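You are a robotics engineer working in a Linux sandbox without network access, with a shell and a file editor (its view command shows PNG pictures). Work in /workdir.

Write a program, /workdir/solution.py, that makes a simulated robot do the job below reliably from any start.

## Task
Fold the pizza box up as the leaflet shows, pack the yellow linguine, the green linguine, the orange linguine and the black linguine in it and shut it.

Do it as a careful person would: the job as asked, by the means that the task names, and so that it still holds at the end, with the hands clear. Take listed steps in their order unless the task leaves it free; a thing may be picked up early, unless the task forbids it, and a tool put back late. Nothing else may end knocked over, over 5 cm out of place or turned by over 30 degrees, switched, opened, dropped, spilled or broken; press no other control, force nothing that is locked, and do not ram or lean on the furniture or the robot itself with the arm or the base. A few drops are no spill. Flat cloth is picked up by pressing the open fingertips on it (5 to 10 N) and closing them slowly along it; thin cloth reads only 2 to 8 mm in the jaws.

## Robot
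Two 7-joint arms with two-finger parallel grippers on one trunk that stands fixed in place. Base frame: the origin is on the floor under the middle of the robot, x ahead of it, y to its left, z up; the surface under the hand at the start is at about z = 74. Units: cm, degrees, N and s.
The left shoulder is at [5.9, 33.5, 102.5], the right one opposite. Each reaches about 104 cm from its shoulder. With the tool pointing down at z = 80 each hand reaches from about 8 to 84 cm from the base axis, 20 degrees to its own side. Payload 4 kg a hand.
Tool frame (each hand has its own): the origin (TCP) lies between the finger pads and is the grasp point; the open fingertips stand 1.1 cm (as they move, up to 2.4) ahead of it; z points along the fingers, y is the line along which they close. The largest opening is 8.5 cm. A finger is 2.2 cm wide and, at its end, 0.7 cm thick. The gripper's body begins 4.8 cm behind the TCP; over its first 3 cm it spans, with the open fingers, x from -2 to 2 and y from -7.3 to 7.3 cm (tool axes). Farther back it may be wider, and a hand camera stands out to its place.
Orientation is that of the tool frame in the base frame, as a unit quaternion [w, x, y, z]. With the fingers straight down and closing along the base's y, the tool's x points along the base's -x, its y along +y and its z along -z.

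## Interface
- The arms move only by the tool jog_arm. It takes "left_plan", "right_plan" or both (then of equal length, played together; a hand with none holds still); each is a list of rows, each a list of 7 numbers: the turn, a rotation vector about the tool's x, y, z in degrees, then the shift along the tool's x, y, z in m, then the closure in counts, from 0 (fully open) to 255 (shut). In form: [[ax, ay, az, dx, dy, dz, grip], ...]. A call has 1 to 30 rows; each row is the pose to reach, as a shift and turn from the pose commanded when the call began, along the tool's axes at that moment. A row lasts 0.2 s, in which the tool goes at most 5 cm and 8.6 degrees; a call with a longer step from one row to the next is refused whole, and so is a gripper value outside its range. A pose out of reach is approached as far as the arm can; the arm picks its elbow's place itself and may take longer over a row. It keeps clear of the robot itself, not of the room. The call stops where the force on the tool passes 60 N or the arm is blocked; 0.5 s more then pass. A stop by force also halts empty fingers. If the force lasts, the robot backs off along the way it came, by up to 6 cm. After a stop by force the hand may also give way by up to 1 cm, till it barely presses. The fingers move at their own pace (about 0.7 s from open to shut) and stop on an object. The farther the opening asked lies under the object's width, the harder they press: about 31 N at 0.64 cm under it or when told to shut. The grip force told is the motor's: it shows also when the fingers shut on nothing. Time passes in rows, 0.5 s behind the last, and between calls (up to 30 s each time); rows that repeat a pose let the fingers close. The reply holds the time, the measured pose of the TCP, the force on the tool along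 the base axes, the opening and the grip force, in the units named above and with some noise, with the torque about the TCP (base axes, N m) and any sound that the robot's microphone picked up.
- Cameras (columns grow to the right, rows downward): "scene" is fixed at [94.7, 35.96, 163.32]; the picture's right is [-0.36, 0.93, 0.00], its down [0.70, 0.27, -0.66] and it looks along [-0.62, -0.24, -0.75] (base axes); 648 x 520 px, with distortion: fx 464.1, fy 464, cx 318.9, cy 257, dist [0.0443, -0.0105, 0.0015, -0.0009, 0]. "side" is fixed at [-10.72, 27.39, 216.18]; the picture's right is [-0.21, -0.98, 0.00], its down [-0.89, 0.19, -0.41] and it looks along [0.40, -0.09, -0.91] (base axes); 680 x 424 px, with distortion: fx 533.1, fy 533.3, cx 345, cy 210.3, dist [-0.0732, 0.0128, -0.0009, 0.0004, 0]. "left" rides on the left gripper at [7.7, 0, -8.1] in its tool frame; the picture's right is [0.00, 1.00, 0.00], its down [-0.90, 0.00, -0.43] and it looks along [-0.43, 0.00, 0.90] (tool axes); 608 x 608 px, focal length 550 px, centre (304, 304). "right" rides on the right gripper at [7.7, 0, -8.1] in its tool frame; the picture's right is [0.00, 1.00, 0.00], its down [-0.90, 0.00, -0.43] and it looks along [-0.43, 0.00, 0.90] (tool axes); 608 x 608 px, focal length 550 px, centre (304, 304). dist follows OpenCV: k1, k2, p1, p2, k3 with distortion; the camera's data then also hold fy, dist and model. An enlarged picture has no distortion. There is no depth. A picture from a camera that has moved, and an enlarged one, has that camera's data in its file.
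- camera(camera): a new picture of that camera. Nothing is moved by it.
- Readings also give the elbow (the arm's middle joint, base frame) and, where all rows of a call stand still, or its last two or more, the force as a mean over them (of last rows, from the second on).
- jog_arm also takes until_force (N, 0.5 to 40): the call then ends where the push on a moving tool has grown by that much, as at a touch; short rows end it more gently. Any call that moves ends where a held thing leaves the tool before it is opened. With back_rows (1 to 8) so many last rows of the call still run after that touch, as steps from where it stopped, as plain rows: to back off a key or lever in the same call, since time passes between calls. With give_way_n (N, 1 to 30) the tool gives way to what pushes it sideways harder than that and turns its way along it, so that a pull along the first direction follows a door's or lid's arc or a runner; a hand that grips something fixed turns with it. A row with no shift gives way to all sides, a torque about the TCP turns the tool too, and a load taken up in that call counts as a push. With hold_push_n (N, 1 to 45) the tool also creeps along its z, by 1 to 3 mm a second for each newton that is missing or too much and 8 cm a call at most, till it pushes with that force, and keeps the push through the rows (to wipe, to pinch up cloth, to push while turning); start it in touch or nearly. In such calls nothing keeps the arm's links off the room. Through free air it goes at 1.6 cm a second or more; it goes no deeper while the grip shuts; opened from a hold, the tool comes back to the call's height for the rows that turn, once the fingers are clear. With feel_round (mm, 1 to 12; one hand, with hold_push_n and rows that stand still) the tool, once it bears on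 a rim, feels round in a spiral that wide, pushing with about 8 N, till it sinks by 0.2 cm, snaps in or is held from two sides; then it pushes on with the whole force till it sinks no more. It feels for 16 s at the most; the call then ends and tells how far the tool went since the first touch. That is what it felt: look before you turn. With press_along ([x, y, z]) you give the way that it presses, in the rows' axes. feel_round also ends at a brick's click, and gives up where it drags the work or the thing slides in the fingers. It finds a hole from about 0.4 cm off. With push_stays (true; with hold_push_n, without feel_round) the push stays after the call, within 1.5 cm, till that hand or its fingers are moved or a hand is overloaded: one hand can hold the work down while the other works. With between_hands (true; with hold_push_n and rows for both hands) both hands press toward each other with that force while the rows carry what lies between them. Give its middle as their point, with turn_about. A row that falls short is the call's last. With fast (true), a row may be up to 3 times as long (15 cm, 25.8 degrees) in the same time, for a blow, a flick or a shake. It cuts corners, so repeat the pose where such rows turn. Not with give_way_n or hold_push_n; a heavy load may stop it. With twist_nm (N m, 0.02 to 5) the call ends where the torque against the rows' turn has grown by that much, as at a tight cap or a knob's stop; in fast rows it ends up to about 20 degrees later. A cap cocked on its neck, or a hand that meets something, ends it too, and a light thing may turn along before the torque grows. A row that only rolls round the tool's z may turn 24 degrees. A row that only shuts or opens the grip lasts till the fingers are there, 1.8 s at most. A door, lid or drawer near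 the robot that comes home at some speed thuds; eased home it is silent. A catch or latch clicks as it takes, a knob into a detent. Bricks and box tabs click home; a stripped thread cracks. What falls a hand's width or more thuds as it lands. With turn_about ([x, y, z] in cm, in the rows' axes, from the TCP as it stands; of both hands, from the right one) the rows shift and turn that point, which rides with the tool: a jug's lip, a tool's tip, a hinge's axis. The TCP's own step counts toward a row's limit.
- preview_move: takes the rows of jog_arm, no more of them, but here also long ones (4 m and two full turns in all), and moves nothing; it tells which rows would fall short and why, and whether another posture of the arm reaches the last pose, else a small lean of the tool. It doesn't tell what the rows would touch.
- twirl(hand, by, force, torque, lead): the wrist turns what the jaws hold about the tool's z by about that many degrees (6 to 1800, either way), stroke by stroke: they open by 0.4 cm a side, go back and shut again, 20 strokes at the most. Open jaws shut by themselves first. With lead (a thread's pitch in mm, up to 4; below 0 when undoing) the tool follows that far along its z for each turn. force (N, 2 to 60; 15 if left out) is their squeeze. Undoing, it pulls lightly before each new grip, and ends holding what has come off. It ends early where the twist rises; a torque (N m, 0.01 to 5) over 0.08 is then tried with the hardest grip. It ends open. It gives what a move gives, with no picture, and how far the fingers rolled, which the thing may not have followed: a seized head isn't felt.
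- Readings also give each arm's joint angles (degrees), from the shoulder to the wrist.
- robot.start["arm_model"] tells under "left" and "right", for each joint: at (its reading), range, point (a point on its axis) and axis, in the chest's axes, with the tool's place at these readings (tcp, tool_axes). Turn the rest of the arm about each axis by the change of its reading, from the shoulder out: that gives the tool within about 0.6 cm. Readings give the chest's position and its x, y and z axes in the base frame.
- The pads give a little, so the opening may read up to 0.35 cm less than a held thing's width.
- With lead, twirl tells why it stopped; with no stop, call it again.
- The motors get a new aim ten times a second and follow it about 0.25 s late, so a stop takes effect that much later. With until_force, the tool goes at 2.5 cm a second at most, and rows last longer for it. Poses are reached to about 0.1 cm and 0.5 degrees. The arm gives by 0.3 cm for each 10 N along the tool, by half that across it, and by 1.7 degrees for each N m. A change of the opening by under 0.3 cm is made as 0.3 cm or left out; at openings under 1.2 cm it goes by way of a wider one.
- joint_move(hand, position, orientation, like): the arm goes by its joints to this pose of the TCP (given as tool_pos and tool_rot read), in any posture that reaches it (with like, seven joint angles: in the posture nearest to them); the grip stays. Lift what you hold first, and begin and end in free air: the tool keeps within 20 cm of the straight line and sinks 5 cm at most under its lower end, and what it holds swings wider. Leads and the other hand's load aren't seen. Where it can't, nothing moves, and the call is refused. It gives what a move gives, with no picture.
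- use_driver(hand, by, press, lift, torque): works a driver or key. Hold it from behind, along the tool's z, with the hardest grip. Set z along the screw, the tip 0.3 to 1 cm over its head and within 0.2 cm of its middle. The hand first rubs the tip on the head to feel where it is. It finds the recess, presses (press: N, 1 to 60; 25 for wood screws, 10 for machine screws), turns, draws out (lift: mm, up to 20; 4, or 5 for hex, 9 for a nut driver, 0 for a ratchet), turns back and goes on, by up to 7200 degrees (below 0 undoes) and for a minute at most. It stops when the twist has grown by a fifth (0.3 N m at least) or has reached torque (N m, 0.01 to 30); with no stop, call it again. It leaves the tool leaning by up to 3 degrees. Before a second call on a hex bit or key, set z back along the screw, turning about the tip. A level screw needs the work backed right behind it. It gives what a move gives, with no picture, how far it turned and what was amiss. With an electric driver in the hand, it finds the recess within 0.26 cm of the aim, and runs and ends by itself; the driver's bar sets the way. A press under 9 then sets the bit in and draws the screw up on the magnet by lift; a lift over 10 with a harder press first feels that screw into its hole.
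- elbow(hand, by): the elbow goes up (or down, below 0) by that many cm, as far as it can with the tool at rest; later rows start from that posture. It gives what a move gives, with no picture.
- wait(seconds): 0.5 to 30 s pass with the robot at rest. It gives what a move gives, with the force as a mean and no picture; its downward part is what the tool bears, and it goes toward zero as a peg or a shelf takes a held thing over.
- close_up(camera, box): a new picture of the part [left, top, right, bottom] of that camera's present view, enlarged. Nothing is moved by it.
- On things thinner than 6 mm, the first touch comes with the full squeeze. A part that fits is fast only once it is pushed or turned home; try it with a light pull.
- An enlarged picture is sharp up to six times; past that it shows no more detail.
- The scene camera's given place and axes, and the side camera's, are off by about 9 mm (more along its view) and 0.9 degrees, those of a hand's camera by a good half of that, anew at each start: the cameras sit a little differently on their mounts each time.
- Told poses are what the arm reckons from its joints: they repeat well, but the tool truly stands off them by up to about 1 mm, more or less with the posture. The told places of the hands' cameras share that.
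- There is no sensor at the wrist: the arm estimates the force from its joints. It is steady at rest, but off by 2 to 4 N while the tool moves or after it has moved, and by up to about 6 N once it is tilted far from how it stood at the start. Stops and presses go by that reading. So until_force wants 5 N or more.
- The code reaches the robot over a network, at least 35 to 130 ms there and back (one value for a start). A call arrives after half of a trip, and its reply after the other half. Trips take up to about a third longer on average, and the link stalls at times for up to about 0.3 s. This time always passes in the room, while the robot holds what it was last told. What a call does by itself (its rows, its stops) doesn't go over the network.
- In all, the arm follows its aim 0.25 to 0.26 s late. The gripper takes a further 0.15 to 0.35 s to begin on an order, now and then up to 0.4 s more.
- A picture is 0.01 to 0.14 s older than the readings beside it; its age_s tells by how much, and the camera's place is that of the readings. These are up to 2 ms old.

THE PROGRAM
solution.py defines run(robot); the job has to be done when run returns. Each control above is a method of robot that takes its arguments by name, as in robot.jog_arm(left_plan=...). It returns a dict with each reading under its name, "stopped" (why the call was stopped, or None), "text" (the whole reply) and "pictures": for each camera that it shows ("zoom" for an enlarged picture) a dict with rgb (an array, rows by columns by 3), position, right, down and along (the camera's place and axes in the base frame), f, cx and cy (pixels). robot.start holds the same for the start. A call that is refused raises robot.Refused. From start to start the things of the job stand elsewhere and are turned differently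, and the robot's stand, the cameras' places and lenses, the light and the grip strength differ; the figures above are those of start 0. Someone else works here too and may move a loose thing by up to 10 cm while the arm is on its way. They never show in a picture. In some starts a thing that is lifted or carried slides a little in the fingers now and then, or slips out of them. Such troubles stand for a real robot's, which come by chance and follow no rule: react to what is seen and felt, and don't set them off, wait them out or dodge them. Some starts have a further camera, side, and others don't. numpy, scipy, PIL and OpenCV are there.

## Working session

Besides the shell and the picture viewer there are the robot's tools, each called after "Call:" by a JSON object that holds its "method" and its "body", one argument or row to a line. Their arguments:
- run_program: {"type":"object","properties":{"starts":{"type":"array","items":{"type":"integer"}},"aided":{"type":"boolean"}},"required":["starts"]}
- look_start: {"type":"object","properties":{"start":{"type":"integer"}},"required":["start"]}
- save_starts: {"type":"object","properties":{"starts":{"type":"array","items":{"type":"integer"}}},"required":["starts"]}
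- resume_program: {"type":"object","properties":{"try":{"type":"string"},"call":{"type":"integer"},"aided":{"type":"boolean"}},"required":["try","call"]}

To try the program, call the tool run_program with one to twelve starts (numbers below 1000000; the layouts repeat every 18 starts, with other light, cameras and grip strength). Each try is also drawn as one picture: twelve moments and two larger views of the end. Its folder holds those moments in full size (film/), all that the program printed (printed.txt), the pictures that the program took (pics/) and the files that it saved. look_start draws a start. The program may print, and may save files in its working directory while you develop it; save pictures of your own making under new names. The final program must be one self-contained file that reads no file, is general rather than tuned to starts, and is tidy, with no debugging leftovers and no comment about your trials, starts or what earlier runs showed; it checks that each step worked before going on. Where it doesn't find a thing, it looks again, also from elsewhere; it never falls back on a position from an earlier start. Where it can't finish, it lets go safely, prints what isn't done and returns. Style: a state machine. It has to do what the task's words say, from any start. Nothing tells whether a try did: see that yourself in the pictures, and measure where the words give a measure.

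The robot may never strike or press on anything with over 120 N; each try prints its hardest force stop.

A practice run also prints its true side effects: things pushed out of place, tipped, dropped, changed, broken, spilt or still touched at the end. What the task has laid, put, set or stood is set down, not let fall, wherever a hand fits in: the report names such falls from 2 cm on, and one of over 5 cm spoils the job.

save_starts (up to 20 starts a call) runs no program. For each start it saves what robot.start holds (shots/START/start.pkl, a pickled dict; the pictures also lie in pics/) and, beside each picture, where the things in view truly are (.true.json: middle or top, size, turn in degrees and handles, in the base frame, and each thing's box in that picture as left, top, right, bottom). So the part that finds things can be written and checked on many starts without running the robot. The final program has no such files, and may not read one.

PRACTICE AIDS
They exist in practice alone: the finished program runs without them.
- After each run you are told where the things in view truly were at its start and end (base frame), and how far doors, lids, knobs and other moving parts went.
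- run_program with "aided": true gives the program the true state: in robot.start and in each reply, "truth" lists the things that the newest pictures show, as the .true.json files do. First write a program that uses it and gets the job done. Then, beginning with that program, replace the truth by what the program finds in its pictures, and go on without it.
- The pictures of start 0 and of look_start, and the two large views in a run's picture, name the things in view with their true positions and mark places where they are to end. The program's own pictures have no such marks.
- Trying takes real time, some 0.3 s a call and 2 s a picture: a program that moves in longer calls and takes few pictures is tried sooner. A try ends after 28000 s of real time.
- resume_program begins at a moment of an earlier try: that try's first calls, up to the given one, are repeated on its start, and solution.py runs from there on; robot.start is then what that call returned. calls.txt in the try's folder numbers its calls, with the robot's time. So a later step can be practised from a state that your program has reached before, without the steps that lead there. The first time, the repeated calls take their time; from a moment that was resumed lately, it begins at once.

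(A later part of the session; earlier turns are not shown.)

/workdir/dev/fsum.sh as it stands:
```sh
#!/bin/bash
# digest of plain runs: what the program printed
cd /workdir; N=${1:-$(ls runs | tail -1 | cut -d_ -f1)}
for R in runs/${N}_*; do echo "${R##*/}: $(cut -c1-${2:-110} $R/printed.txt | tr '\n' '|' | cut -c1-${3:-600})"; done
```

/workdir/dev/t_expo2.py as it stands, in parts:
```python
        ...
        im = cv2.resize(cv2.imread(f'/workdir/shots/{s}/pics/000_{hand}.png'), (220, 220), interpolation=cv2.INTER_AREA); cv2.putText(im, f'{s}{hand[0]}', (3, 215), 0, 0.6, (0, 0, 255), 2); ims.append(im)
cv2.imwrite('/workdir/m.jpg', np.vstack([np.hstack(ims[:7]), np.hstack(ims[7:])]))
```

Call:
{"method": "run_program", "body": {
  "starts": [180,181,182,183,184,185,186,187,188]
}}

```text
start 180: the program ran to its end; ended at 1037 s after 626 calls; force stops 0; side effects: none; picture: runs/077_start180/film.png
truly, at the start (base frame, cm): pizza box middle [38.1, -6.5, 74.1], turned -167.0 degrees; linguine middle [44.1, 33.6, 76.5], turned 148.0 degrees; pizza box inside top [38.1, -6.7, 74.3], turned -167.0 degrees; linguine middle [36.8, 38.1, 76.5], turned -142.0 degrees; linguine middle [39.2, 25.7, 76.5], turned -72.0 degrees; linguine middle [31.9, 30.3, 76.5], turned -2.0 degrees; pizza box front wall middle [35.6, 4.0, 74.1], turned to -0.0 degrees (shut 90.0, open 0.0); pizza box wall top middle [35.0, 6.4, 74.1], turned to -0.0 degrees (shut 90.0, open 0.0); pizza box inner wall middle [34.5, 8.8, 74.1], turned to 0.0 degrees (shut 90.0, open 0.0); pizza box left side middle [48.1, -4.2, 74.1], turned to 0.0 degrees (shut 90.0, open 0.0); pizza box left front ear middle [45.6, 6.5, 74.1], turned to -0.0 degrees (shut 90.0, open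 0.0); pizza box right side middle [28.0, -8.9, 74.1], turned to 0.0 degrees (shut 90.0, open 0.0); pizza box right front ear middle [25.5, 1.9, 74.1], turned to -0.0 degrees (shut 90.0, open 0.0); pizza box back wall middle [40.5, -17.1, 74.1], turned to -0.0 degrees (shut 90.0, open 0.0); pizza box left back ear middle [50.5, -14.7, 74.1], turned to 0.0 degrees (shut 90.0, open 0.0); pizza box right back ear middle [30.5, -19.4, 74.1], turned to 0.0 degrees (shut 90.0, open 0.0)
truly, at the end (base frame, cm): pizza box middle [39.5, -14.2, 74.1], turned -179.0 degrees; linguine middle [42.7, -17.7, 75.8], turned 169.0 degrees; pizza box inside top [39.5, -14.4, 74.3], turned -179.0 degrees; linguine middle [36.0, -17.6, 75.8], turned -52.0 degrees; linguine middle [42.7, -11.0, 75.8], turned -70.0 degrees; linguine middle [36.2, -10.9, 75.8], turned 0.0 degrees; pizza box lid middle [39.5, -14.7, 78.1], turned to 92.4 degrees (shut 90.0, open 0.0); pizza box wall top middle [39.3, -5.9, 78.5], turned to 89.4 degrees (shut 90.0, open 0.0); pizza box left lid wing middle [47.3, -14.3, 76.5], turned to 87.5 degrees (shut 90.0, open 0.0); pizza box left side middle [47.6, -14.0, 76.3], turned to 89.3 degrees (shut 90.0, open 0.0); pizza box left front ear middle [44.7, -5.7, 76.3], turned to 89.5 degrees (shut 90.0, open 0.0); pizza box inner wall middle [39.3, -6.2, 76.3], turned to 89.9 degrees (shut 90.0, open 0.0); pizza box lid flap middle [39.3, -6.6, 76.1], turned to 87.6 degrees (shut 90.0, open 0.0); pizza box front wall middle [39.3, -5.5, 76.3], turned to 89.3 degrees (shut 90.0, open 0.0); pizza box right front ear middle [33.8, -6.0, 76.3], turned to 89.5 degrees (shut 90.0, open 0.0); pizza box left back ear middle [45.4, -22.4, 76.3], turned to 89.5 degrees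 (shut 90.0, open 0.0)
truly, parts that move: pizza box front wall turns from 90 (shut) to 0 (open) degrees: -0 at the start, -0.3 to 92.1 on the way, 89.3 at the end; pizza box wall top turns from 90 (shut) to 0 (open) degrees: -0 at the start, -1 to 94.4 on the way, 89.4 at the end; pizza box inner wall turns from 90 (shut) to 0 (open) degrees: 0 at the start, 0 to 154.9 on the way, 89.9 at the end; pizza box left side turns from 90 (shut) to 0 (open) degrees: 0 at the start, 0 to 135 on the way, 89.3 at the end; pizza box left front ear turns from 90 (shut) to 0 (open) degrees: -0 at the start, -1.5 to 140.2 on the way, 89.5 at the end; pizza box right side turns from 90 (shut) to 0 (open) degrees: 0 at the start, 0 to 136.3 on the way, 89.3 at the end; pizza box right front ear turns from 90 (shut) to 0 (open) degrees: -0 at the start, -4 to 141.1 on the way, 89.5 at the end; pizza box back wall turns from 90 (shut) to 0 (open) degrees: -0 at the start, -1.9 to 40.7 on the way, 40.2 at the end
the box is folded up, packed and shut

start 181: the program ran to its end; ended at 973 s after 615 calls; force stops 0; side effects: none; picture: runs/077_start181/film.png
truly, at the start (base frame, cm): pizza box middle [50.5, -24.3, 74.1], turned -173.0 degrees; linguine middle [41.1, 14.8, 76.5], turned -62.0 degrees; pizza box inside top [50.5, -24.5, 74.3], turned -173.0 degrees; linguine middle [45.2, 7.2, 76.5], turned 8.0 degrees; linguine middle [49.2, 19.1, 76.5], turned 78.0 degrees; linguine middle [53.3, 11.5, 76.5], turned 148.0 degrees; pizza box right side middle [40.2, -25.6, 74.1], turned to 0.0 degrees (shut 90.0, open 0.0); pasta nest board middle [47.2, 13.1, 74.5], turned 118.0 degrees; pizza box front wall middle [49.1, -13.6, 74.1], turned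 to -0.0 degrees (shut 90.0, open 0.0); pizza box back wall middle [51.8, -35.1, 74.1], turned to -0.0 degrees (shut 90.0, open 0.0); pizza box left side middle [60.7, -23.1, 74.1], turned to 0.0 degrees (shut 90.0, open 0.0); pizza box wall top middle [48.8, -11.1, 74.1], turned to -0.0 degrees (shut 90.0, open 0.0); pizza box right front ear middle [38.9, -14.7, 74.1], turned to -0.0 degrees (shut 90.0, open 0.0); pizza box right back ear middle [41.6, -36.3, 74.1], turned to 0.0 degrees (shut 90.0, open 0.0); pizza box inner wall middle [48.5, -8.7, 74.1], turned to 0.0 degrees (shut 90.0, open 0.0); pizza box left front ear middle [59.3, -12.1, 74.1], turned to -0.0 degrees (shut 90.0, open 0.0)
truly, at the end (base frame, cm): pizza box middle [50.7, -21.3, 74.1], turned -180.0 degrees; linguine middle [54.2, -24.9, 75.8], turned -77.0 degrees; pizza box inside top [50.7, -21.5, 74.3], turned -180.0 degrees; linguine middle [47.8, -24.7, 75.8], turned -6.0 degrees; linguine middle [53.9, -18.2, 75.8], turned 78.0 degrees; linguine middle [47.4, -18.1, 75.8], turned 148.0 degrees; pizza box wall top middle [50.7, -12.9, 78.5], turned to 90.0 degrees (shut 90.0, open 0.0); pizza box lid middle [50.7, -21.8, 78.1], turned to 92.3 degrees (shut 90.0, open 0.0); pizza box inner wall middle [50.7, -13.3, 76.3], turned to 89.1 degrees (shut 90.0, open 0.0); pizza box front wall middle [50.7, -12.6, 76.3], turned to 89.3 degrees (shut 90.0, open 0.0); pizza box lid flap middle [50.7, -13.7, 76.1], turned to 87.9 degrees (shut 90.0, open 0.0); pizza box right front ear middle [45.3, -13.0, 76.3], turned to 89.5 degrees (shut 90.0, open 0.0); pizza box left front ear middle [56.2, -12.9, 76.3], turned to 89.5 degrees (shut 90.0, open 0.0); pizza box right lid wing middle [43.0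, -21.6, 76.5], turned to 87.5 degrees (shut 90.0, open 0.0); pizza box left lid wing middle [58.5, -21.6, 76.5], turned to 87.5 degrees (shut 90.0, open 0.0); pizza box right side middle [42.6, -21.3, 76.3], turned to 89.3 degrees (shut 90.0, open 0.0)
truly, parts that move: pizza box right side turns from 90 (shut) to 0 (open) degrees: 0 at the start, 0 to 137 on the way, 89.3 at the end; pizza box front wall turns from 90 (shut) to 0 (open) degrees: -0 at the start, -0.2 to 92 on the way, 89.3 at the end; pizza box back wall turns from 90 (shut) to 0 (open) degrees: -0 at the start, -1.6 to 40.3 on the way, 39.6 at the end; pizza box left side turns from 90 (shut) to 0 (open) degrees: 0 at the start, 0 to 134.7 on the way, 89.3 at the end; pizza box wall top turns from 90 (shut) to 0 (open) degrees: -0 at the start, -1.4 to 94.1 on the way, 90 at the end; pizza box right front ear turns from 90 (shut) to 0 (open) degrees: -0 at the start, -5.4 to 142.6 on the way, 89.5 at the end; pizza box right back ear turns from 90 (shut) to 0 (open) degrees: 0 at the start, -5.4 to 140.6 on the way, 89.5 at the end; pizza box inner wall turns from 90 (shut) to 0 (open) degrees: 0 at the start, 0 to 154.9 on the way, 89.1 at the end
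the box is folded up, packed and shut

start 182: the program ran to its end; ended at 979 s after 633 calls; force stops 0; side effects: none; picture: runs/077_start182/film.png
truly, at the start (base frame, cm): pizza box middle [47.7, -26.6, 74.1], turned 152.0 degrees; linguine middle [45.0, 14.1, 76.5], turned -132.0 degrees; pizza box inside top [47.6, -26.8, 74.3], turned 152.0 degrees; linguine middle [39.3, 7.7, 76.5], turned -62.0 degrees; linguine middle [51.9, 8.0, 76.5], turned 8.0 degrees; linguine middle [46.2, 1.6, 76.5], turned 78.0 degrees; pizza box left back ear middle [51.8, -40.9, 74.1], turned to 0.0 degrees (shut 90.0, open 0.0); pizza box left side middle [56.8, -31.4, 74.1], turned to 0.0 degrees (shut 90.0, open 0.0); pizza box back wall middle [42.6, -36.2, 74.1], turned to -0.0 degrees (shut 90.0, open 0.0); pizza box left lid wing middle [46.0, -49.9, 74.1], turned to 0.0 degrees (shut 90.0, open 0.0); pasta nest board middle [45.6, 7.8, 74.5], turned 48.0 degrees; pizza box leaflet middle [80.6, -42.5, 87.3], turned -101.0 degrees; pizza box left front ear middle [61.9, -21.6, 74.1], turned to -0.0 degrees (shut 90.0, open 0.0); pizza box lid middle [37.8, -45.3, 74.1], turned to 0.0 degrees (shut 90.0, open 0.0); pizza box front wall middle [52.7, -17.0, 74.1], turned to -0.0 degrees (shut 90.0, open 0.0); pizza box right back ear middle [33.5, -31.3, 74.1], turned to 0.0 degrees (shut 90.0, open 0.0)
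truly, at the end (base frame, cm): pizza box middle [47.0, -26.8, 74.1], turned 180.0 degrees; linguine middle [50.3, -30.4, 75.8], turned -91.0 degrees; pizza box inside top [47.0, -27.0, 74.3], turned 180.0 degrees; linguine middle [43.7, -30.4, 75.8], turned -63.0 degrees; linguine middle [50.2, -23.6, 75.8], turned 16.0 degrees; linguine middle [43.8, -23.6, 75.8], turned 78.0 degrees; pizza box wall top middle [47.1, -18.5, 78.5], turned to 90.0 degrees (shut 90.0, open 0.0); pizza box lid middle [47.0, -27.4, 78.1], turned to 92.6 degrees (shut 90.0, open 0.0); pizza box right front ear middle [41.6, -18.5, 76.3], turned to 89.5 degrees (shut 90.0, open 0.0); pizza box right lid wing middle [39.2, -27.1, 76.5], turned to 87.5 degrees (shut 90.0, open 0.0); pizza box right side middle [38.8, -26.8, 76.3], turned to 89.4 degrees (shut 90.0, open 0.0); pizza box inner wall middle [47.1, -18.9, 76.3], turned to 89.0 degrees (shut 90.0, open 0.0); pizza box front wall middle [47.1, -18.2, 76.3], turned to 89.3 degrees (shut 90.0, open 0.0); pizza box lid flap middle [47.1, -19.2, 76.1], turned to 87.5 degrees (shut 90.0, open 0.0); pizza box left front ear middle [52.5, -18.5, 76.3], turned to 89.5 degrees (shut 90.0, open 0.0); pizza box right back ear middle [41.2, -35.1, 76.3], turned to 89.9 degrees (shut 90.0, open 0.0)
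truly, parts that move: pizza box left back ear turns from 90 (shut) to 0 (open) degrees: 0 at the start, -0.6 to 140.6 on the way, 89.9 at the end; pizza box left side turns from 90 (shut) to 0 (open) degrees: 0 at the start, 0 to 134.5 on the way, 89.4 at the end; pizza box back wall turns from 90 (shut) to 0 (open) degrees: -0 at the start, -1.1 to 40.5 on the way, 39.8 at the end; pizza box left lid wing turns from 90 (shut) to 0 (open) degrees: 0 at the start, 0 to 144 on the way, 87.5 at the end; pizza box left front ear turns from 90 (shut) to 0 (open) degrees: -0 at the start, -0.6 to 138.2 on the way, 89.5 at the end; pizza box lid turns from 90 (shut) to 0 (open) degrees: 0 at the start, -0.4 to 92.6 on the way, 92.6 at the end; pizza box front wall turns from 90 (shut) to 0 (open) degrees: -0 at the start, -0.2 to 92.3 on the way, 89.3 at the end; pizza box right back ear turns from 90 (shut) to 0 (open) degrees: 0 at the start, -2.3 to 143.2 on the way, 89.9 at the end
the box is folded up, packed and shut

start 183: the program ran to its end; ended at 947 s after 606 calls; force stops 0; side effects: none; picture: runs/077_start183/film.png
truly, at the start (base frame, cm): pizza box middle [51.9, -17.5, 74.1], turned 156.0 degrees; linguine middle [61.7, 11.6, 76.5], turned 80.0 degrees; pizza box inside top [51.8, -17.6, 74.3], turned 156.0 degrees; linguine middle [63.3, 20.1, 76.5], turned 150.0 degrees; linguine middle [52.7, 13.3, 76.5], turned -140.0 degrees; linguine middle [54.2, 21.7, 76.5], turned -70.0 degrees; pizza box back wall middle [47.5, -27.4, 74.1], turned to -0.0 degrees (shut 90.0, open 0.0); pizza box right side middle [42.4, -13.3, 74.1], turned to 0.0 degrees (shut 90.0, open 0.0); pizza box left side middle [61.3, -21.7, 74.1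], turned to 0.0 degrees (shut 90.0, open 0.0); pizza box front wall middle [56.3, -7.6, 74.1], turned to -0.0 degrees (shut 90.0, open 0.0); pizza box right back ear middle [38.1, -23.1, 74.1], turned to 0.0 degrees (shut 90.0, open 0.0); pizza box left back ear middle [56.9, -31.5, 74.1], turned to 0.0 degrees (shut 90.0, open 0.0); pizza box wall top middle [57.3, -5.3, 74.1], turned to -0.0 degrees (shut 90.0, open 0.0); pizza box right front ear middle [46.9, -3.2, 74.1], turned to -0.0 degrees (shut 90.0, open 0.0); pizza box left front ear middle [65.8, -11.6, 74.1], turned to -0.0 degrees (shut 90.0, open 0.0); pizza box inner wall middle [58.3, -3.1, 74.1], turned to 0.0 degrees (shut 90.0, open 0.0)
truly, at the end (base frame, cm): pizza box middle [50.9, -18.8, 74.1], turned -180.0 degrees; linguine middle [54.1, -22.4, 75.8], turned 91.0 degrees; pizza box inside top [50.9, -19.0, 74.3], turned -180.0 degrees; linguine middle [47.6, -22.4, 75.8], turned 150.0 degrees; linguine middle [54.2, -15.7, 75.8], turned -130.0 degrees; linguine middle [47.5, -15.7, 75.8], turned -68.0 degrees; pizza box wall top middle [50.9, -10.4, 78.5], turned to 89.6 degrees (shut 90.0, open 0.0); pizza box lid middle [50.9, -19.3, 78.1], turned to 92.3 degrees (shut 90.0, open 0.0); pizza box inner wall middle [50.9, -10.8, 76.3], turned to 89.5 degrees (shut 90.0, open 0.0); pizza box front wall middle [50.9, -10.1, 76.3], turned to 89.3 degrees (shut 90.0, open 0.0); pizza box lid flap middle [50.9, -11.2, 76.1], turned to 87.9 degrees (shut 90.0, open 0.0); pizza box left front ear middle [56.3, -10.4, 76.3], turned to 89.5 degrees (shut 90.0, open 0.0); pizza box right front ear middle [45.4, -10.5, 76.3], turned to 89.5 degrees (shut 90.0, open 0.0); pizza box left lid wing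 middle [58.7, -19.0, 76.5], turned to 87.5 degrees (shut 90.0, open 0.0); pizza box left side middle [59.1, -18.7, 76.3], turned to 89.3 degrees (shut 90.0, open 0.0); pizza box right lid wing middle [43.2, -19.1, 76.5], turned to 87.5 degrees (shut 90.0, open 0.0)
truly, parts that move: pizza box back wall turns from 90 (shut) to 0 (open) degrees: -0 at the start, -1.3 to 40.1 on the way, 39.2 at the end; pizza box right side turns from 90 (shut) to 0 (open) degrees: 0 at the start, 0 to 136.1 on the way, 89.3 at the end; pizza box left side turns from 90 (shut) to 0 (open) degrees: 0 at the start, 0 to 132.6 on the way, 89.3 at the end; pizza box front wall turns from 90 (shut) to 0 (open) degrees: -0 at the start, -0.2 to 92.3 on the way, 89.3 at the end; pizza box right back ear turns from 90 (shut) to 0 (open) degrees: 0 at the start, -3.6 to 139.4 on the way, 89.5 at the end; pizza box left back ear turns from 90 (shut) to 0 (open) degrees: 0 at the start, 0 to 141.6 on the way, 89.5 at the end; pizza box wall top turns from 90 (shut) to 0 (open) degrees: -0 at the start, -0 to 94.8 on the way, 89.6 at the end; pizza box right front ear turns from 90 (shut) to 0 (open) degrees: -0 at the start, -3.6 to 143.6 on the way, 89.5 at the end
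the box is folded up, packed and shut

start 184: the program ran to its end; ended at 1004 s after 642 calls; force stops 0; side effects: none; picture: runs/077_start184/film.png
truly, at the start (base frame, cm): pizza box middle [37.6, -21.1, 74.1], turned 163.0 degrees; linguine middle [46.2, 17.3, 76.5], turned -133.0 degrees; pizza box inside top [37.5, -21.3, 74.3], turned 163.0 degrees; linguine middle [40.4, 10.9, 76.5], turned -63.0 degrees; linguine middle [53.0, 11.0, 76.5], turned 7.0 degrees; linguine middle [47.1, 4.7, 76.5], turned 77.0 degrees; pasta nest board middle [46.7, 11.0, 74.5], turned 47.0 degrees; pizza box front wall middle [40.8, -10.8, 74.1], turned to -0.0 degrees (shut 90.0, open 0.0); pizza box left front ear middle [50.7, -13.6, 74.1], turned to -0.0 degrees (shut 90.0, open 0.0); pizza box wall top middle [41.5, -8.4, 74.1], turned to -0.0 degrees (shut 90.0, open 0.0); pizza box left side middle [47.4, -24.2, 74.1], turned to 0.0 degrees (shut 90.0, open 0.0); pizza box inner wall middle [42.2, -6.1, 74.1], turned to 0.0 degrees (shut 90.0, open 0.0); thumb nut middle [63.5, 25.0, 77.3], turned 90.0 degrees; press piston middle [55.5, 32.5, 75.4], turned 90.0 degrees; pizza box right front ear middle [31.0, -7.5, 74.1], turned to -0.0 degrees (shut 90.0, open 0.0); pizza box right side middle [27.7, -18.1, 74.1], turned to 0.0 degrees (shut 90.0, open 0.0)
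truly, at the end (base frame, cm): pizza box middle [40.9, -23.6, 74.1], turned 180.0 degrees; linguine middle [44.1, -27.1, 75.8], turned -92.0 degrees; pizza box inside top [40.9, -23.8, 74.3], turned 180.0 degrees; linguine middle [37.5, -27.1, 75.8], turned -63.0 degrees; linguine middle [44.2, -20.4, 75.8], turned 52.0 degrees; linguine middle [37.5, -20.5, 75.8], turned 77.0 degrees; pizza box lid middle [40.9, -24.1, 78.2], turned to 92.2 degrees (shut 90.0, open 0.0); pizza box wall top middle [41.0, -15.3, 78.5], turned to 85.7 degrees (shut 90.0, open 0.0); pizza box right lid wing middle [33.2, -23.9, 76.5], turned to 87.5 degrees (shut 90.0, open 0.0); pizza box right side middle [32.8, -23.6, 76.3], turned to 89.3 degrees (shut 90.0, open 0.0); pizza box right front ear middle [35.5, -15.3, 76.3], turned to 89.5 degrees (shut 90.0, open 0.0); pizza box inner wall middle [41.0, -15.6, 76.4], turned to 94.7 degrees (shut 90.0, open 0.0); pizza box lid flap middle [41.0, -16.0, 76.1], turned to 86.3 degrees (shut 90.0, open 0.0); pizza box front wall middle [41.0, -15.0, 76.3], turned to 89.4 degrees (shut 90.0, open 0.0); pizza box left front ear middle [46.4, -15.3, 76.3], turned to 89.5 degrees (shut 90.0, open 0.0); pizza box right back ear middle [35.2, -31.9, 76.3], turned to 89.5 degrees (shut 90.0, open 0.0)
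truly, parts that move: pizza box front wall turns from 90 (shut) to 0 (open) degrees: -0 at the start, -0.3 to 91.7 on the way, 89.4 at the end; pizza box left front ear turns from 90 (shut) to 0 (open) degrees: -0 at the start, -2.7 to 142.9 on the way, 89.5 at the end; pizza box wall top turns from 90 (shut) to 0 (open) degrees: -0 at the start, -0.9 to 94.1 on the way, 85.7 at the end; pizza box left side turns from 90 (shut) to 0 (open) degrees: 0 at the start, 0 to 135.7 on the way, 89.3 at the end; pizza box inner wall turns from 90 (shut) to 0 (open) degrees: 0 at the start, 0 to 154.8 on the way, 94.7 at the end; pizza box right front ear turns from 90 (shut) to 0 (open) degrees: -0 at the start, -3.9 to 143.1 on the way, 89.5 at the end; pizza box right side turns from 90 (shut) to 0 (open) degrees: 0 at the start, 0 to 136.3 on the way, 89.3 at the end; pizza box left back ear turns from 90 (shut) to 0 (open) degrees: 0 at the start, -2.6 to 138.6 on the way, 89.5 at the end
the box is folded up, packed and shut

start 185: the program ran to its end; ended at 1101 s after 670 calls; force stops 0; side effects: none; picture: runs/077_start185/film.png
truly, at the start (base frame, cm): pizza box middle [62.4, -21.9, 74.1], turned 157.0 degrees; linguine middle [59.4, 15.4, 76.5], turned -167.0 degrees; pizza box inside top [62.4, -22.0, 74.3], turned 157.0 degrees; linguine middle [51.0, 13.5, 76.5], turned -97.0 degrees; linguine middle [61.5, 6.5, 76.5], turned -27.0 degrees; linguine middle [53.1, 4.5, 76.5], turned 43.0 degrees; pizza box back wall middle [58.2, -31.8, 74.1], turned to -0.0 degrees (shut 90.0, open 0.0); pizza box right back ear middle [48.8, -27.8, 74.1], turned to 0.0 degrees (shut 90.0, open 0.0); pizza box right side middle [52.9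, -17.9, 74.1], turned to 0.0 degrees (shut 90.0, open 0.0); pizza box lid middle [54.2, -41.3, 74.1], turned to 0.0 degrees (shut 90.0, open 0.0); pizza box left back ear middle [67.7, -35.8, 74.1], turned to 0.0 degrees (shut 90.0, open 0.0); pizza box right lid wing middle [45.5, -38.0, 74.1], turned to 0.0 degrees (shut 90.0, open 0.0); pizza box left side middle [71.9, -25.9, 74.1], turned to 0.0 degrees (shut 90.0, open 0.0); pasta nest board middle [56.2, 10.0, 74.5], turned 13.0 degrees; pizza box left lid wing middle [62.7, -45.2, 74.1], turned to 0.0 degrees (shut 90.0, open 0.0); pizza box front wall middle [66.6, -11.9, 74.1], turned to -0.0 degrees (shut 90.0, open 0.0)
truly, at the end (base frame, cm): pizza box middle [50.8, -21.8, 74.1], turned -180.0 degrees; linguine middle [54.4, -25.6, 75.8], turned 178.0 degrees; pizza box inside top [50.8, -22.0, 74.3], turned -180.0 degrees; linguine middle [47.5, -25.3, 75.8], turned -97.0 degrees; linguine middle [54.2, -18.6, 75.8], turned -37.0 degrees; linguine middle [47.6, -18.8, 75.8], turned 87.0 degrees; pizza box wall top middle [50.7, -13.5, 78.4], turned to 91.5 degrees (shut 90.0, open 0.0); pizza box lid middle [50.8, -22.4, 78.2], turned to 92.4 degrees (shut 90.0, open 0.0); pizza box inner wall middle [50.7, -13.9, 76.3], turned to 87.6 degrees (shut 90.0, open 0.0); pizza box front wall middle [50.7, -13.2, 76.3], turned to 89.3 degrees (shut 90.0, open 0.0); pizza box lid flap middle [50.7, -14.2, 76.2], turned to 87.7 degrees (shut 90.0, open 0.0); pizza box right front ear middle [45.3, -13.5, 76.3], turned to 89.5 degrees (shut 90.0, open 0.0); pizza box left front ear middle [56.2, -13.5, 76.3], turned to 89.5 degrees (shut 90.0, open 0.0); pizza box right lid wing middle [43.0, -22.2, 76.5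], turned to 87.5 degrees (shut 90.0, open 0.0); pizza box left lid wing middle [58.5, -22.1, 76.5], turned to 87.5 degrees (shut 90.0, open 0.0); pizza box right side middle [42.6, -21.9, 76.3], turned to 89.4 degrees (shut 90.0, open 0.0)
truly, parts that move: pizza box back wall turns from 90 (shut) to 0 (open) degrees: -0 at the start, -1.4 to 40.4 on the way, 39.5 at the end; pizza box right back ear turns from 90 (shut) to 0 (open) degrees: 0 at the start, -2 to 144.6 on the way, 89.5 at the end; pizza box right side turns from 90 (shut) to 0 (open) degrees: 0 at the start, 0 to 135.3 on the way, 89.4 at the end; pizza box lid turns from 90 (shut) to 0 (open) degrees: 0 at the start, -0.4 to 92.4 on the way, 92.4 at the end; pizza box left back ear turns from 90 (shut) to 0 (open) degrees: 0 at the start, -0.6 to 141.4 on the way, 89.5 at the end; pizza box right lid wing turns from 90 (shut) to 0 (open) degrees: 0 at the start, 0 to 144.6 on the way, 87.5 at the end; pizza box left side turns from 90 (shut) to 0 (open) degrees: 0 at the start, 0 to 134.5 on the way, 89.4 at the end; pizza box left lid wing turns from 90 (shut) to 0 (open) degrees: 0 at the start, 0 to 143.1 on the way, 87.5 at the end
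the box is folded up, packed and shut

start 186: the program ran to its end; ended at 1010 s after 613 calls; force stops 0; side effects: none; picture: runs/077_start186/film.png
truly, at the start (base frame, cm): pizza box middle [56.4, -7.6, 74.1], turned 169.0 degrees; linguine middle [44.1, 29.0, 76.5], turned -50.0 degrees; pizza box inside top [56.4, -7.8, 74.3], turned 169.0 degrees; linguine middle [49.6, 22.4, 76.5], turned 20.0 degrees; linguine middle [51.2, 34.9, 76.5], turned 90.0 degrees; linguine middle [56.7, 28.3, 76.5], turned 160.0 degrees; pasta nest board middle [50.4, 28.6, 74.5], turned 130.0 degrees; pizza box right side middle [46.3, -5.7, 74.1], turned to 0.0 degrees (shut 90.0, open 0.0); press piston middle [60.5, 47.5, 75.4], turned 90.0 degrees; pizza box back wall middle [54.4, -18.3, 74.1], turned to -0.0 degrees (shut 90.0, open 0.0); thumb nut middle [68.5, 40.0, 77.3], turned 90.0 degrees; pizza box right back ear middle [44.3, -16.3, 74.1], turned to 0.0 degrees (shut 90.0, open 0.0); pizza box front wall middle [58.4, 3.0, 74.1], turned to -0.0 degrees (shut 90.0, open 0.0); pizza box left side middle [66.6, -9.5, 74.1], turned to 0.0 degrees (shut 90.0, open 0.0); thumb nut middle [68.5, 46.0, 77.3], turned 90.0 degrees; pizza box right front ear middle [48.3, 5.1, 74.1], turned to -0.0 degrees (shut 90.0, open 0.0)
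truly, at the end (base frame, cm): pizza box middle [47.0, -15.0, 74.1], turned -180.0 degrees; linguine middle [50.0, -18.6, 75.8], turned -75.0 degrees; pizza box inside top [47.0, -15.2, 74.3], turned -180.0 degrees; linguine middle [43.7, -18.6, 75.8], turned -10.0 degrees; linguine middle [50.1, -11.7, 75.8], turned 89.0 degrees; linguine middle [43.7, -11.8, 75.8], turned 160.0 degrees; pizza box lid middle [47.0, -15.5, 78.1], turned to 92.2 degrees (shut 90.0, open 0.0); pizza box wall top middle [47.0, -6.7, 78.5], turned to 87.0 degrees (shut 90.0, open 0.0); pizza box right lid wing middle [39.3, -15.3, 76.5], turned to 87.5 degrees (shut 90.0, open 0.0); pizza box right side middle [38.8, -15.0, 76.3], turned to 89.3 degrees (shut 90.0, open 0.0); pizza box right front ear middle [41.5, -6.7, 76.3], turned to 89.5 degrees (shut 90.0, open 0.0); pizza box inner wall middle [47.0, -7.0, 76.4], turned to 93.1 degrees (shut 90.0, open 0.0); pizza box lid flap middle [47.0, -7.4, 76.1], turned to 86.7 degrees (shut 90.0, open 0.0); pizza box front wall middle [47.0, -6.3, 76.3], turned to 89.4 degrees (shut 90.0, open 0.0); pizza box left front ear middle [52.5, -6.7, 76.3], turned to 89.5 degrees (shut 90.0, open 0.0); pizza box right back ear middle [41.3, -23.4, 76.3], turned to 89.5 degrees (shut 90.0, open 0.0)
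truly, parts that move: pizza box right side turns from 90 (shut) to 0 (open) degrees: 0 at the start, 0 to 135.9 on the way, 89.3 at the end; pizza box back wall turns from 90 (shut) to 0 (open) degrees: -0 at the start, -1.9 to 40.1 on the way, 39.3 at the end; pizza box right back ear turns from 90 (shut) to 0 (open) degrees: 0 at the start, -3.2 to 138.4 on the way, 89.5 at the end; pizza box front wall turns from 90 (shut) to 0 (open) degrees: -0 at the start, -0.3 to 91.5 on the way, 89.4 at the end; pizza box left side turns from 90 (shut) to 0 (open) degrees: 0 at the start, 0 to 134.7 on the way, 89.3 at the end; pizza box right front ear turns from 90 (shut) to 0 (open) degrees: -0 at the start, -3.2 to 140.8 on the way, 89.5 at the end; pizza box right lid wing turns from 90 (shut) to 0 (open) degrees: 0 at the start, 0 to 143.6 on the way, 87.5 at the end; pizza box lid turns from 90 (shut) to 0 (open) degrees: 0 at the start, -0.4 to 92.2 on the way, 92.2 at the end
the box is folded up, packed and shut

start 187: the program ran to its end; ended at 1001 s after 631 calls; force stops 0; side effects: none; picture: runs/077_start187/film.png
truly, at the start (base frame, cm): pizza box middle [44.9, -14.1, 74.1], turned 167.0 degrees; linguine middle [39.7, 14.6, 76.5], turned 51.0 degrees; pizza box inside top [44.8, -14.3, 74.3], turned 167.0 degrees; linguine middle [45.1, 21.3, 76.5], turned 121.0 degrees; linguine middle [32.6, 20.3, 76.5], turned -169.0 degrees; linguine middle [37.9, 27.1, 76.5], turned -99.0 degrees; thumb nut middle [63.5, 30.0, 77.3], turned 90.0 degrees; thumb nut middle [63.5, 36.0, 77.3], turned 90.0 degrees; pizza box left side middle [54.9, -16.5, 74.1], turned to 0.0 degrees (shut 90.0, open 0.0); press piston middle [55.5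, 37.5, 75.4], turned 90.0 degrees; pizza box left back ear middle [52.4, -27.0, 74.1], turned to 0.0 degrees (shut 90.0, open 0.0); press spindle middle [70.5, 33.0, 78.2], turned 90.0 degrees; pizza box back wall middle [42.4, -24.7, 74.1], turned to -0.0 degrees (shut 90.0, open 0.0); pizza box left front ear middle [57.4, -5.7, 74.1], turned to -0.0 degrees (shut 90.0, open 0.0); pizza box leaflet middle [73.3, -29.1, 87.3], turned -102.0 degrees; press parts block middle [70.5, 33.0, 75.8], turned -90.0 degrees
truly, at the end (base frame, cm): pizza box middle [42.1, -16.7, 74.1], turned 176.0 degrees; linguine middle [45.1, -20.4, 75.8], turned 87.0 degrees; pizza box inside top [42.1, -16.8, 74.3], turned 176.0 degrees; linguine middle [38.6, -20.0, 75.8], turned 116.0 degrees; linguine middle [45.6, -13.7, 75.8], turned -138.0 degrees; linguine middle [39.0, -13.1, 75.8], turned -103.0 degrees; pizza box lid middle [42.1, -17.2, 78.1], turned to 92.3 degrees (shut 90.0, open 0.0); pizza box wall top middle [42.6, -8.3, 78.4], turned to 90.7 degrees (shut 90.0, open 0.0); pizza box left lid wing middle [49.8, -17.4, 76.5], turned to 87.5 degrees (shut 90.0, open 0.0); pizza box left side middle [50.3, -17.2, 76.3], turned to 89.3 degrees (shut 90.0, open 0.0); pizza box left front ear middle [48.1, -8.7, 76.3], turned to 89.5 degrees (shut 90.0, open 0.0); pizza box inner wall middle [42.6, -8.7, 76.3], turned to 88.4 degrees (shut 90.0, open 0.0); pizza box lid flap middle [42.6, -9.0, 76.1], turned to 87.9 degrees (shut 90.0, open 0.0); pizza box front wall middle [42.7, -8.0, 76.3], turned to 89.3 degrees (shut 90.0, open 0.0); pizza box right front ear middle [37.2, -8.0, 76.3], turned to 89.5 degrees (shut 90.0, open 0.0); pizza box left back ear middle [47.3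, -25.3, 76.3], turned to 89.5 degrees (shut 90.0, open 0.0)
truly, parts that move: pizza box left side turns from 90 (shut) to 0 (open) degrees: 0 at the start, 0 to 134.9 on the way, 89.3 at the end; pizza box left back ear turns from 90 (shut) to 0 (open) degrees: 0 at the start, -1.3 to 144.7 on the way, 89.5 at the end; pizza box back wall turns from 90 (shut) to 0 (open) degrees: -0 at the start, -1.7 to 40.4 on the way, 39.8 at the end; pizza box left front ear turns from 90 (shut) to 0 (open) degrees: -0 at the start, -1.4 to 146.1 on the way, 89.5 at the end; pizza box lid turns from 90 (shut) to 0 (open) degrees: 0 at the start, -0.4 to 92.3 on the way, 92.3 at the end; pizza box right back ear turns from 90 (shut) to 0 (open) degrees: 0 at the start, -3.8 to 140.1 on the way, 89.5 at the end; pizza box left lid wing turns from 90 (shut) to 0 (open) degrees: 0 at the start, 0 to 147.1 on the way, 87.5 at the end; pizza box right side turns from 90 (shut) to 0 (open) degrees: 0 at the start, 0 to 136.2 on the way, 89.3 at the end
the box is folded up, packed and shut

start 188: the program ran to its end; ended at 1017 s after 618 calls; force stops 0; side effects: none; picture: runs/077_start188/film.png
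truly, at the start (base frame, cm): pizza box middle [51.5, -4.1, 74.1], turned -160.0 degrees; linguine middle [44.8, 21.7, 76.5], turned 12.0 degrees; pizza box inside top [51.6, -4.3, 74.3], turned -160.0 degrees; linguine middle [53.2, 23.4, 76.5], turned 82.0 degrees; linguine middle [42.9, 30.7, 76.5], turned 152.0 degrees; linguine middle [51.4, 32.4, 76.5], turned -138.0 degrees; press piston middle [60.5, 42.5, 75.4], turned 90.0 degrees; pasta nest board middle [48.1, 27.1, 74.5], turned -168.0 degrees; thumb nut middle [68.5, 35.0, 77.3], turned 90.0 degrees; thumb nut middle [68.5, 41.0, 77.3], turned 90.0 degrees; pizza box back wall middle [55.2, -14.3, 74.1], turned to -0.0 degrees (shut 90.0, open 0.0); pizza box left side middle [61.2, -0.6, 74.1], turned to 0.0 degrees (shut 90.0, open 0.0); pizza box left back ear middle [64.8, -10.7, 74.1], turned to 0.0 degrees (shut 90.0, open 0.0); pizza box right side middle [41.8, -7.6, 74.1], turned to 0.0 degrees (shut 90.0, open 0.0); pizza box right back ear middle [45.5, -17.7, 74.1], turned to 0.0 degrees (shut 90.0, open 0.0); press bridge middle [60.0, 54.5, 74.7], turned -90.0 degrees
truly, at the end (base frame, cm): pizza box middle [46.5, -14.0, 74.1], turned 179.0 degrees; linguine middle [49.4, -17.5, 75.8], turned 2.0 degrees; pizza box inside top [46.4, -14.2, 74.3], turned 179.0 degrees; linguine middle [42.9, -17.5, 75.8], turned 81.0 degrees; linguine middle [49.9, -10.9, 75.8], turned 142.0 degrees; linguine middle [43.1, -10.9, 75.8], turned -139.0 degrees; pizza box lid middle [46.4, -14.7, 78.2], turned to 94.6 degrees (shut 90.0, open 0.0); pizza box wall top middle [46.5, -5.7, 78.5], turned to 84.2 degrees (shut 90.0, open 0.0); pizza box right lid wing middle [38.7, -14.4, 76.5], turned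 to 87.5 degrees (shut 90.0, open 0.0); pizza box right side middle [38.3, -14.0, 76.3], turned to 89.5 degrees (shut 90.0, open 0.0); pizza box right front ear middle [41.1, -5.6, 76.3], turned to 89.5 degrees (shut 90.0, open 0.0); pizza box inner wall middle [46.5, -6.0, 76.4], turned to 95.3 degrees (shut 90.0, open 0.0); pizza box lid flap middle [46.5, -6.5, 76.2], turned to 84.5 degrees (shut 90.0, open 0.0); pizza box front wall middle [46.5, -5.4, 76.3], turned to 89.4 degrees (shut 90.0, open 0.0); pizza box left front ear middle [52.0, -5.7, 76.3], turned to 89.5 degrees (shut 90.0, open 0.0); pizza box right back ear middle [40.6, -22.3, 76.3], turned to 89.3 degrees (shut 90.0, open 0.0)
truly, parts that move: pizza box back wall turns from 90 (shut) to 0 (open) degrees: -0 at the start, -2.1 to 36 on the way, 35.4 at the end; pizza box left side turns from 90 (shut) to 0 (open) degrees: 0 at the start, 0 to 135.3 on the way, 89.5 at the end; pizza box left back ear turns from 90 (shut) to 0 (open) degrees: 0 at the start, -2 to 137.6 on the way, 89.3 at the end; pizza box right side turns from 90 (shut) to 0 (open) degrees: 0 at the start, 0 to 136 on the way, 89.5 at the end; pizza box right back ear turns from 90 (shut) to 0 (open) degrees: 0 at the start, -3.3 to 132.5 on the way, 89.3 at the end; pizza box right lid wing turns from 90 (shut) to 0 (open) degrees: 0 at the start, 0 to 148.4 on the way, 87.5 at the end; pizza box inner wall turns from 90 (shut) to 0 (open) degrees: 0 at the start, 0 to 154.9 on the way, 95.3 at the end; pizza box wall top turns from 90 (shut) to 0 (open) degrees: -0 at the start, -0.4 to 93.5 on the way, 84.2 at the end
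the box is folded up, packed and shut
```

```bash
cd /workdir; dev/fsum.sh
```

```text
077_start180: the box is folded up, packed and shut|
077_start181: the box is folded up, packed and shut|
077_start182: the box is folded up, packed and shut|
077_start183: the box is folded up, packed and shut|
077_start184: the box is folded up, packed and shut|
077_start185: the box is folded up, packed and shut|
077_start186: the box is folded up, packed and shut|
077_start187: the box is folded up, packed and shut|
077_start188: the box is folded up, packed and shut|
```

```bash
cd /workdir
cat > dev/ends.py <<'E'
import sys, glob, cv2, numpy as np
ims = []
for r in sorted(glob.glob(f'/workdir/runs/{sys.argv[1]}_*')):
    f = cv2.imread(r + '/film.png'); h = f.shape[0]
    a = f[600:, 70:570]
    last = sorted(glob.glob(r + '/pics/*_left.png'), key=lambda n: int(n.split('/')[-1].split('_')[0]))
    tray, shut = (cv2.resize(cv2.imread(n), (250, 250), interpolation=cv2.INTER_AREA) for n in (last[-3], last[-1]))
    im = np.hstack([tray, shut]); cv2.putText(im, r.split('start')[1], (4, 20), 0, 0.7, (0, 0, 255), 2); ims.append(im)
ims += [ims[0] * 0] * (-len(ims) % 3)
cv2.imwrite('/workdir/m.jpg', np.vstack([np.hstack(ims[i:i + 3]) for i in range(0, len(ims), 3)]))
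E
python3 dev/ends.py 077; ls runs/077_start188/film | tr '\n' ' '
```

```text
00_0s.png 01_41s.png 02_77s.png 03_117s.png 04_172s.png 05_243s.png 06_342s.png 07_475s.png 08_657s.png 09_770s.png 10_907s.png 11_1017s.png 
```

View /workdir/m.jpg

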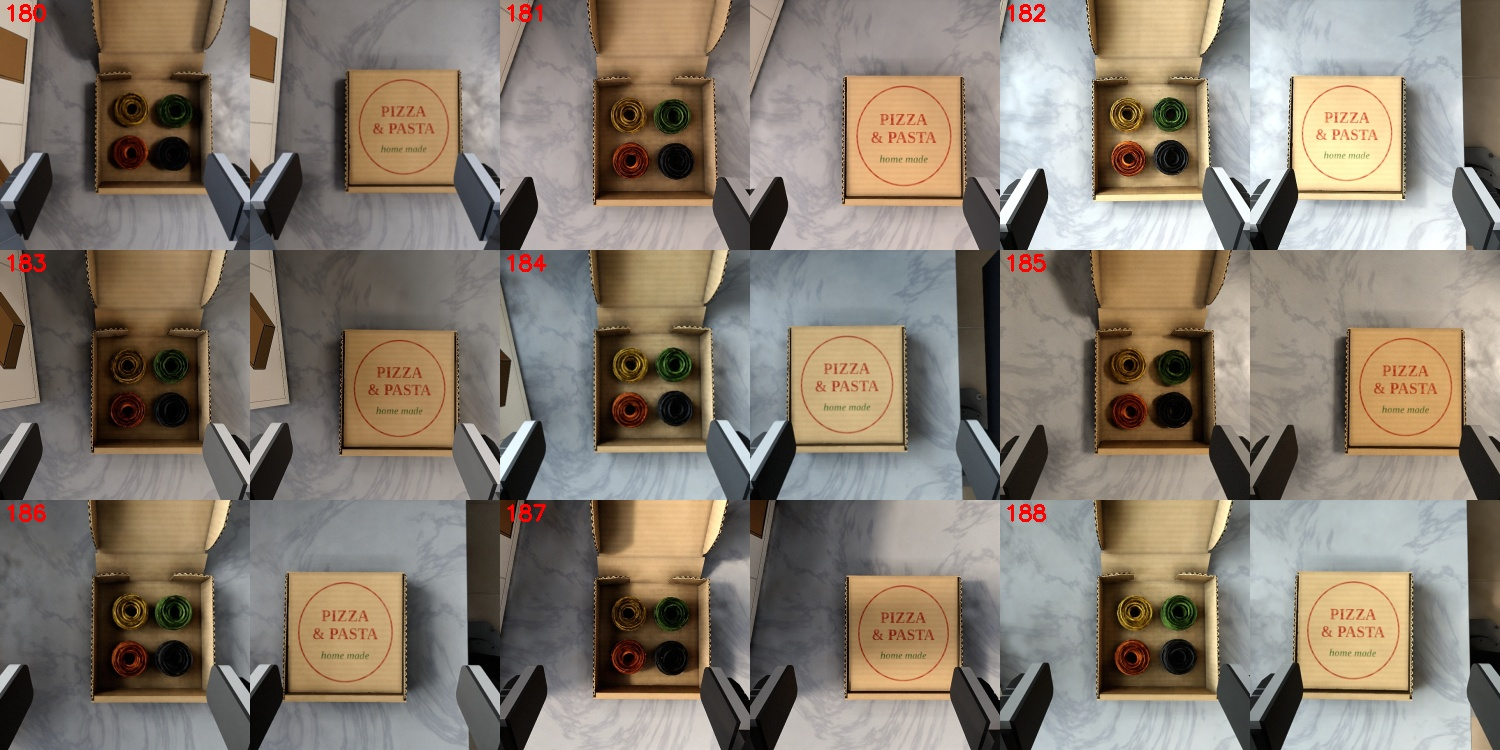

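View /workdir/runs/077_start188/film.png

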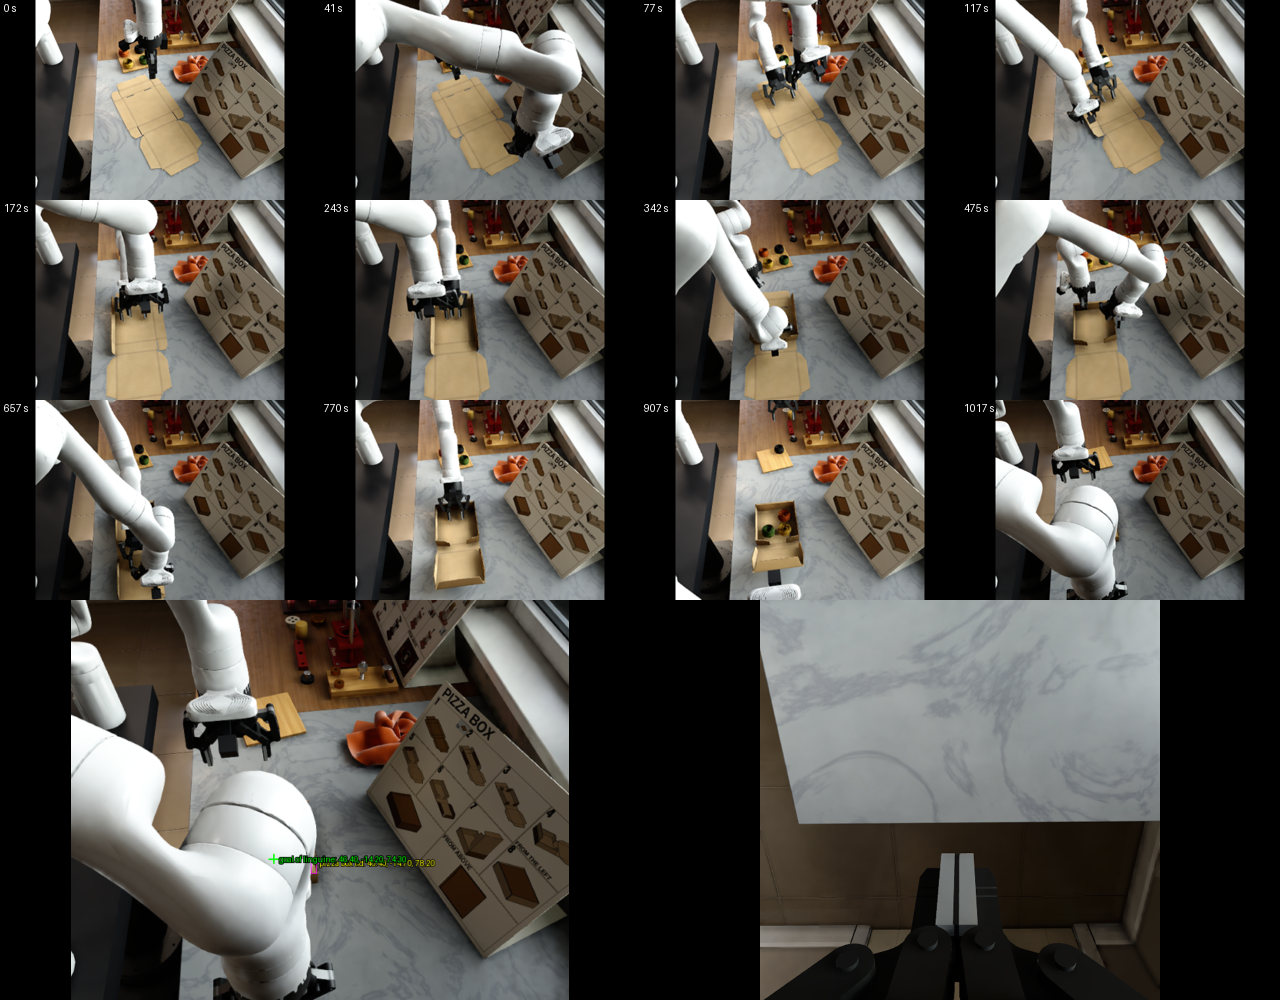

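```bash
cd /workdir && cmp solution.py dev/sol_v2.py && echo same && wc -l solution.py && awk 'length>150{print FILENAME": "FNR": "length}' solution.py && ls && cat dev/fsum.sh
```

```text
same
1682 solution.py
solution.py: 84: 164
__pycache__
dev
m.jpg
m.png
m0.jpg
m1.jpg
m2.jpg
m2.png
m3.jpg
pics
runs
shots
solution.py
src
src_old
src_v1
start0
#!/bin/bash
# digest of plain runs: what the program printed
cd /workdir; N=${1:-$(ls runs | tail -1 | cut -d_ -f1)}
for R in runs/${N}_*; do echo "${R##*/}: $(cut -c1-${2:-110} $R/printed.txt | tr '\n' '|' | cut -c1-${3:-600})"; done
```

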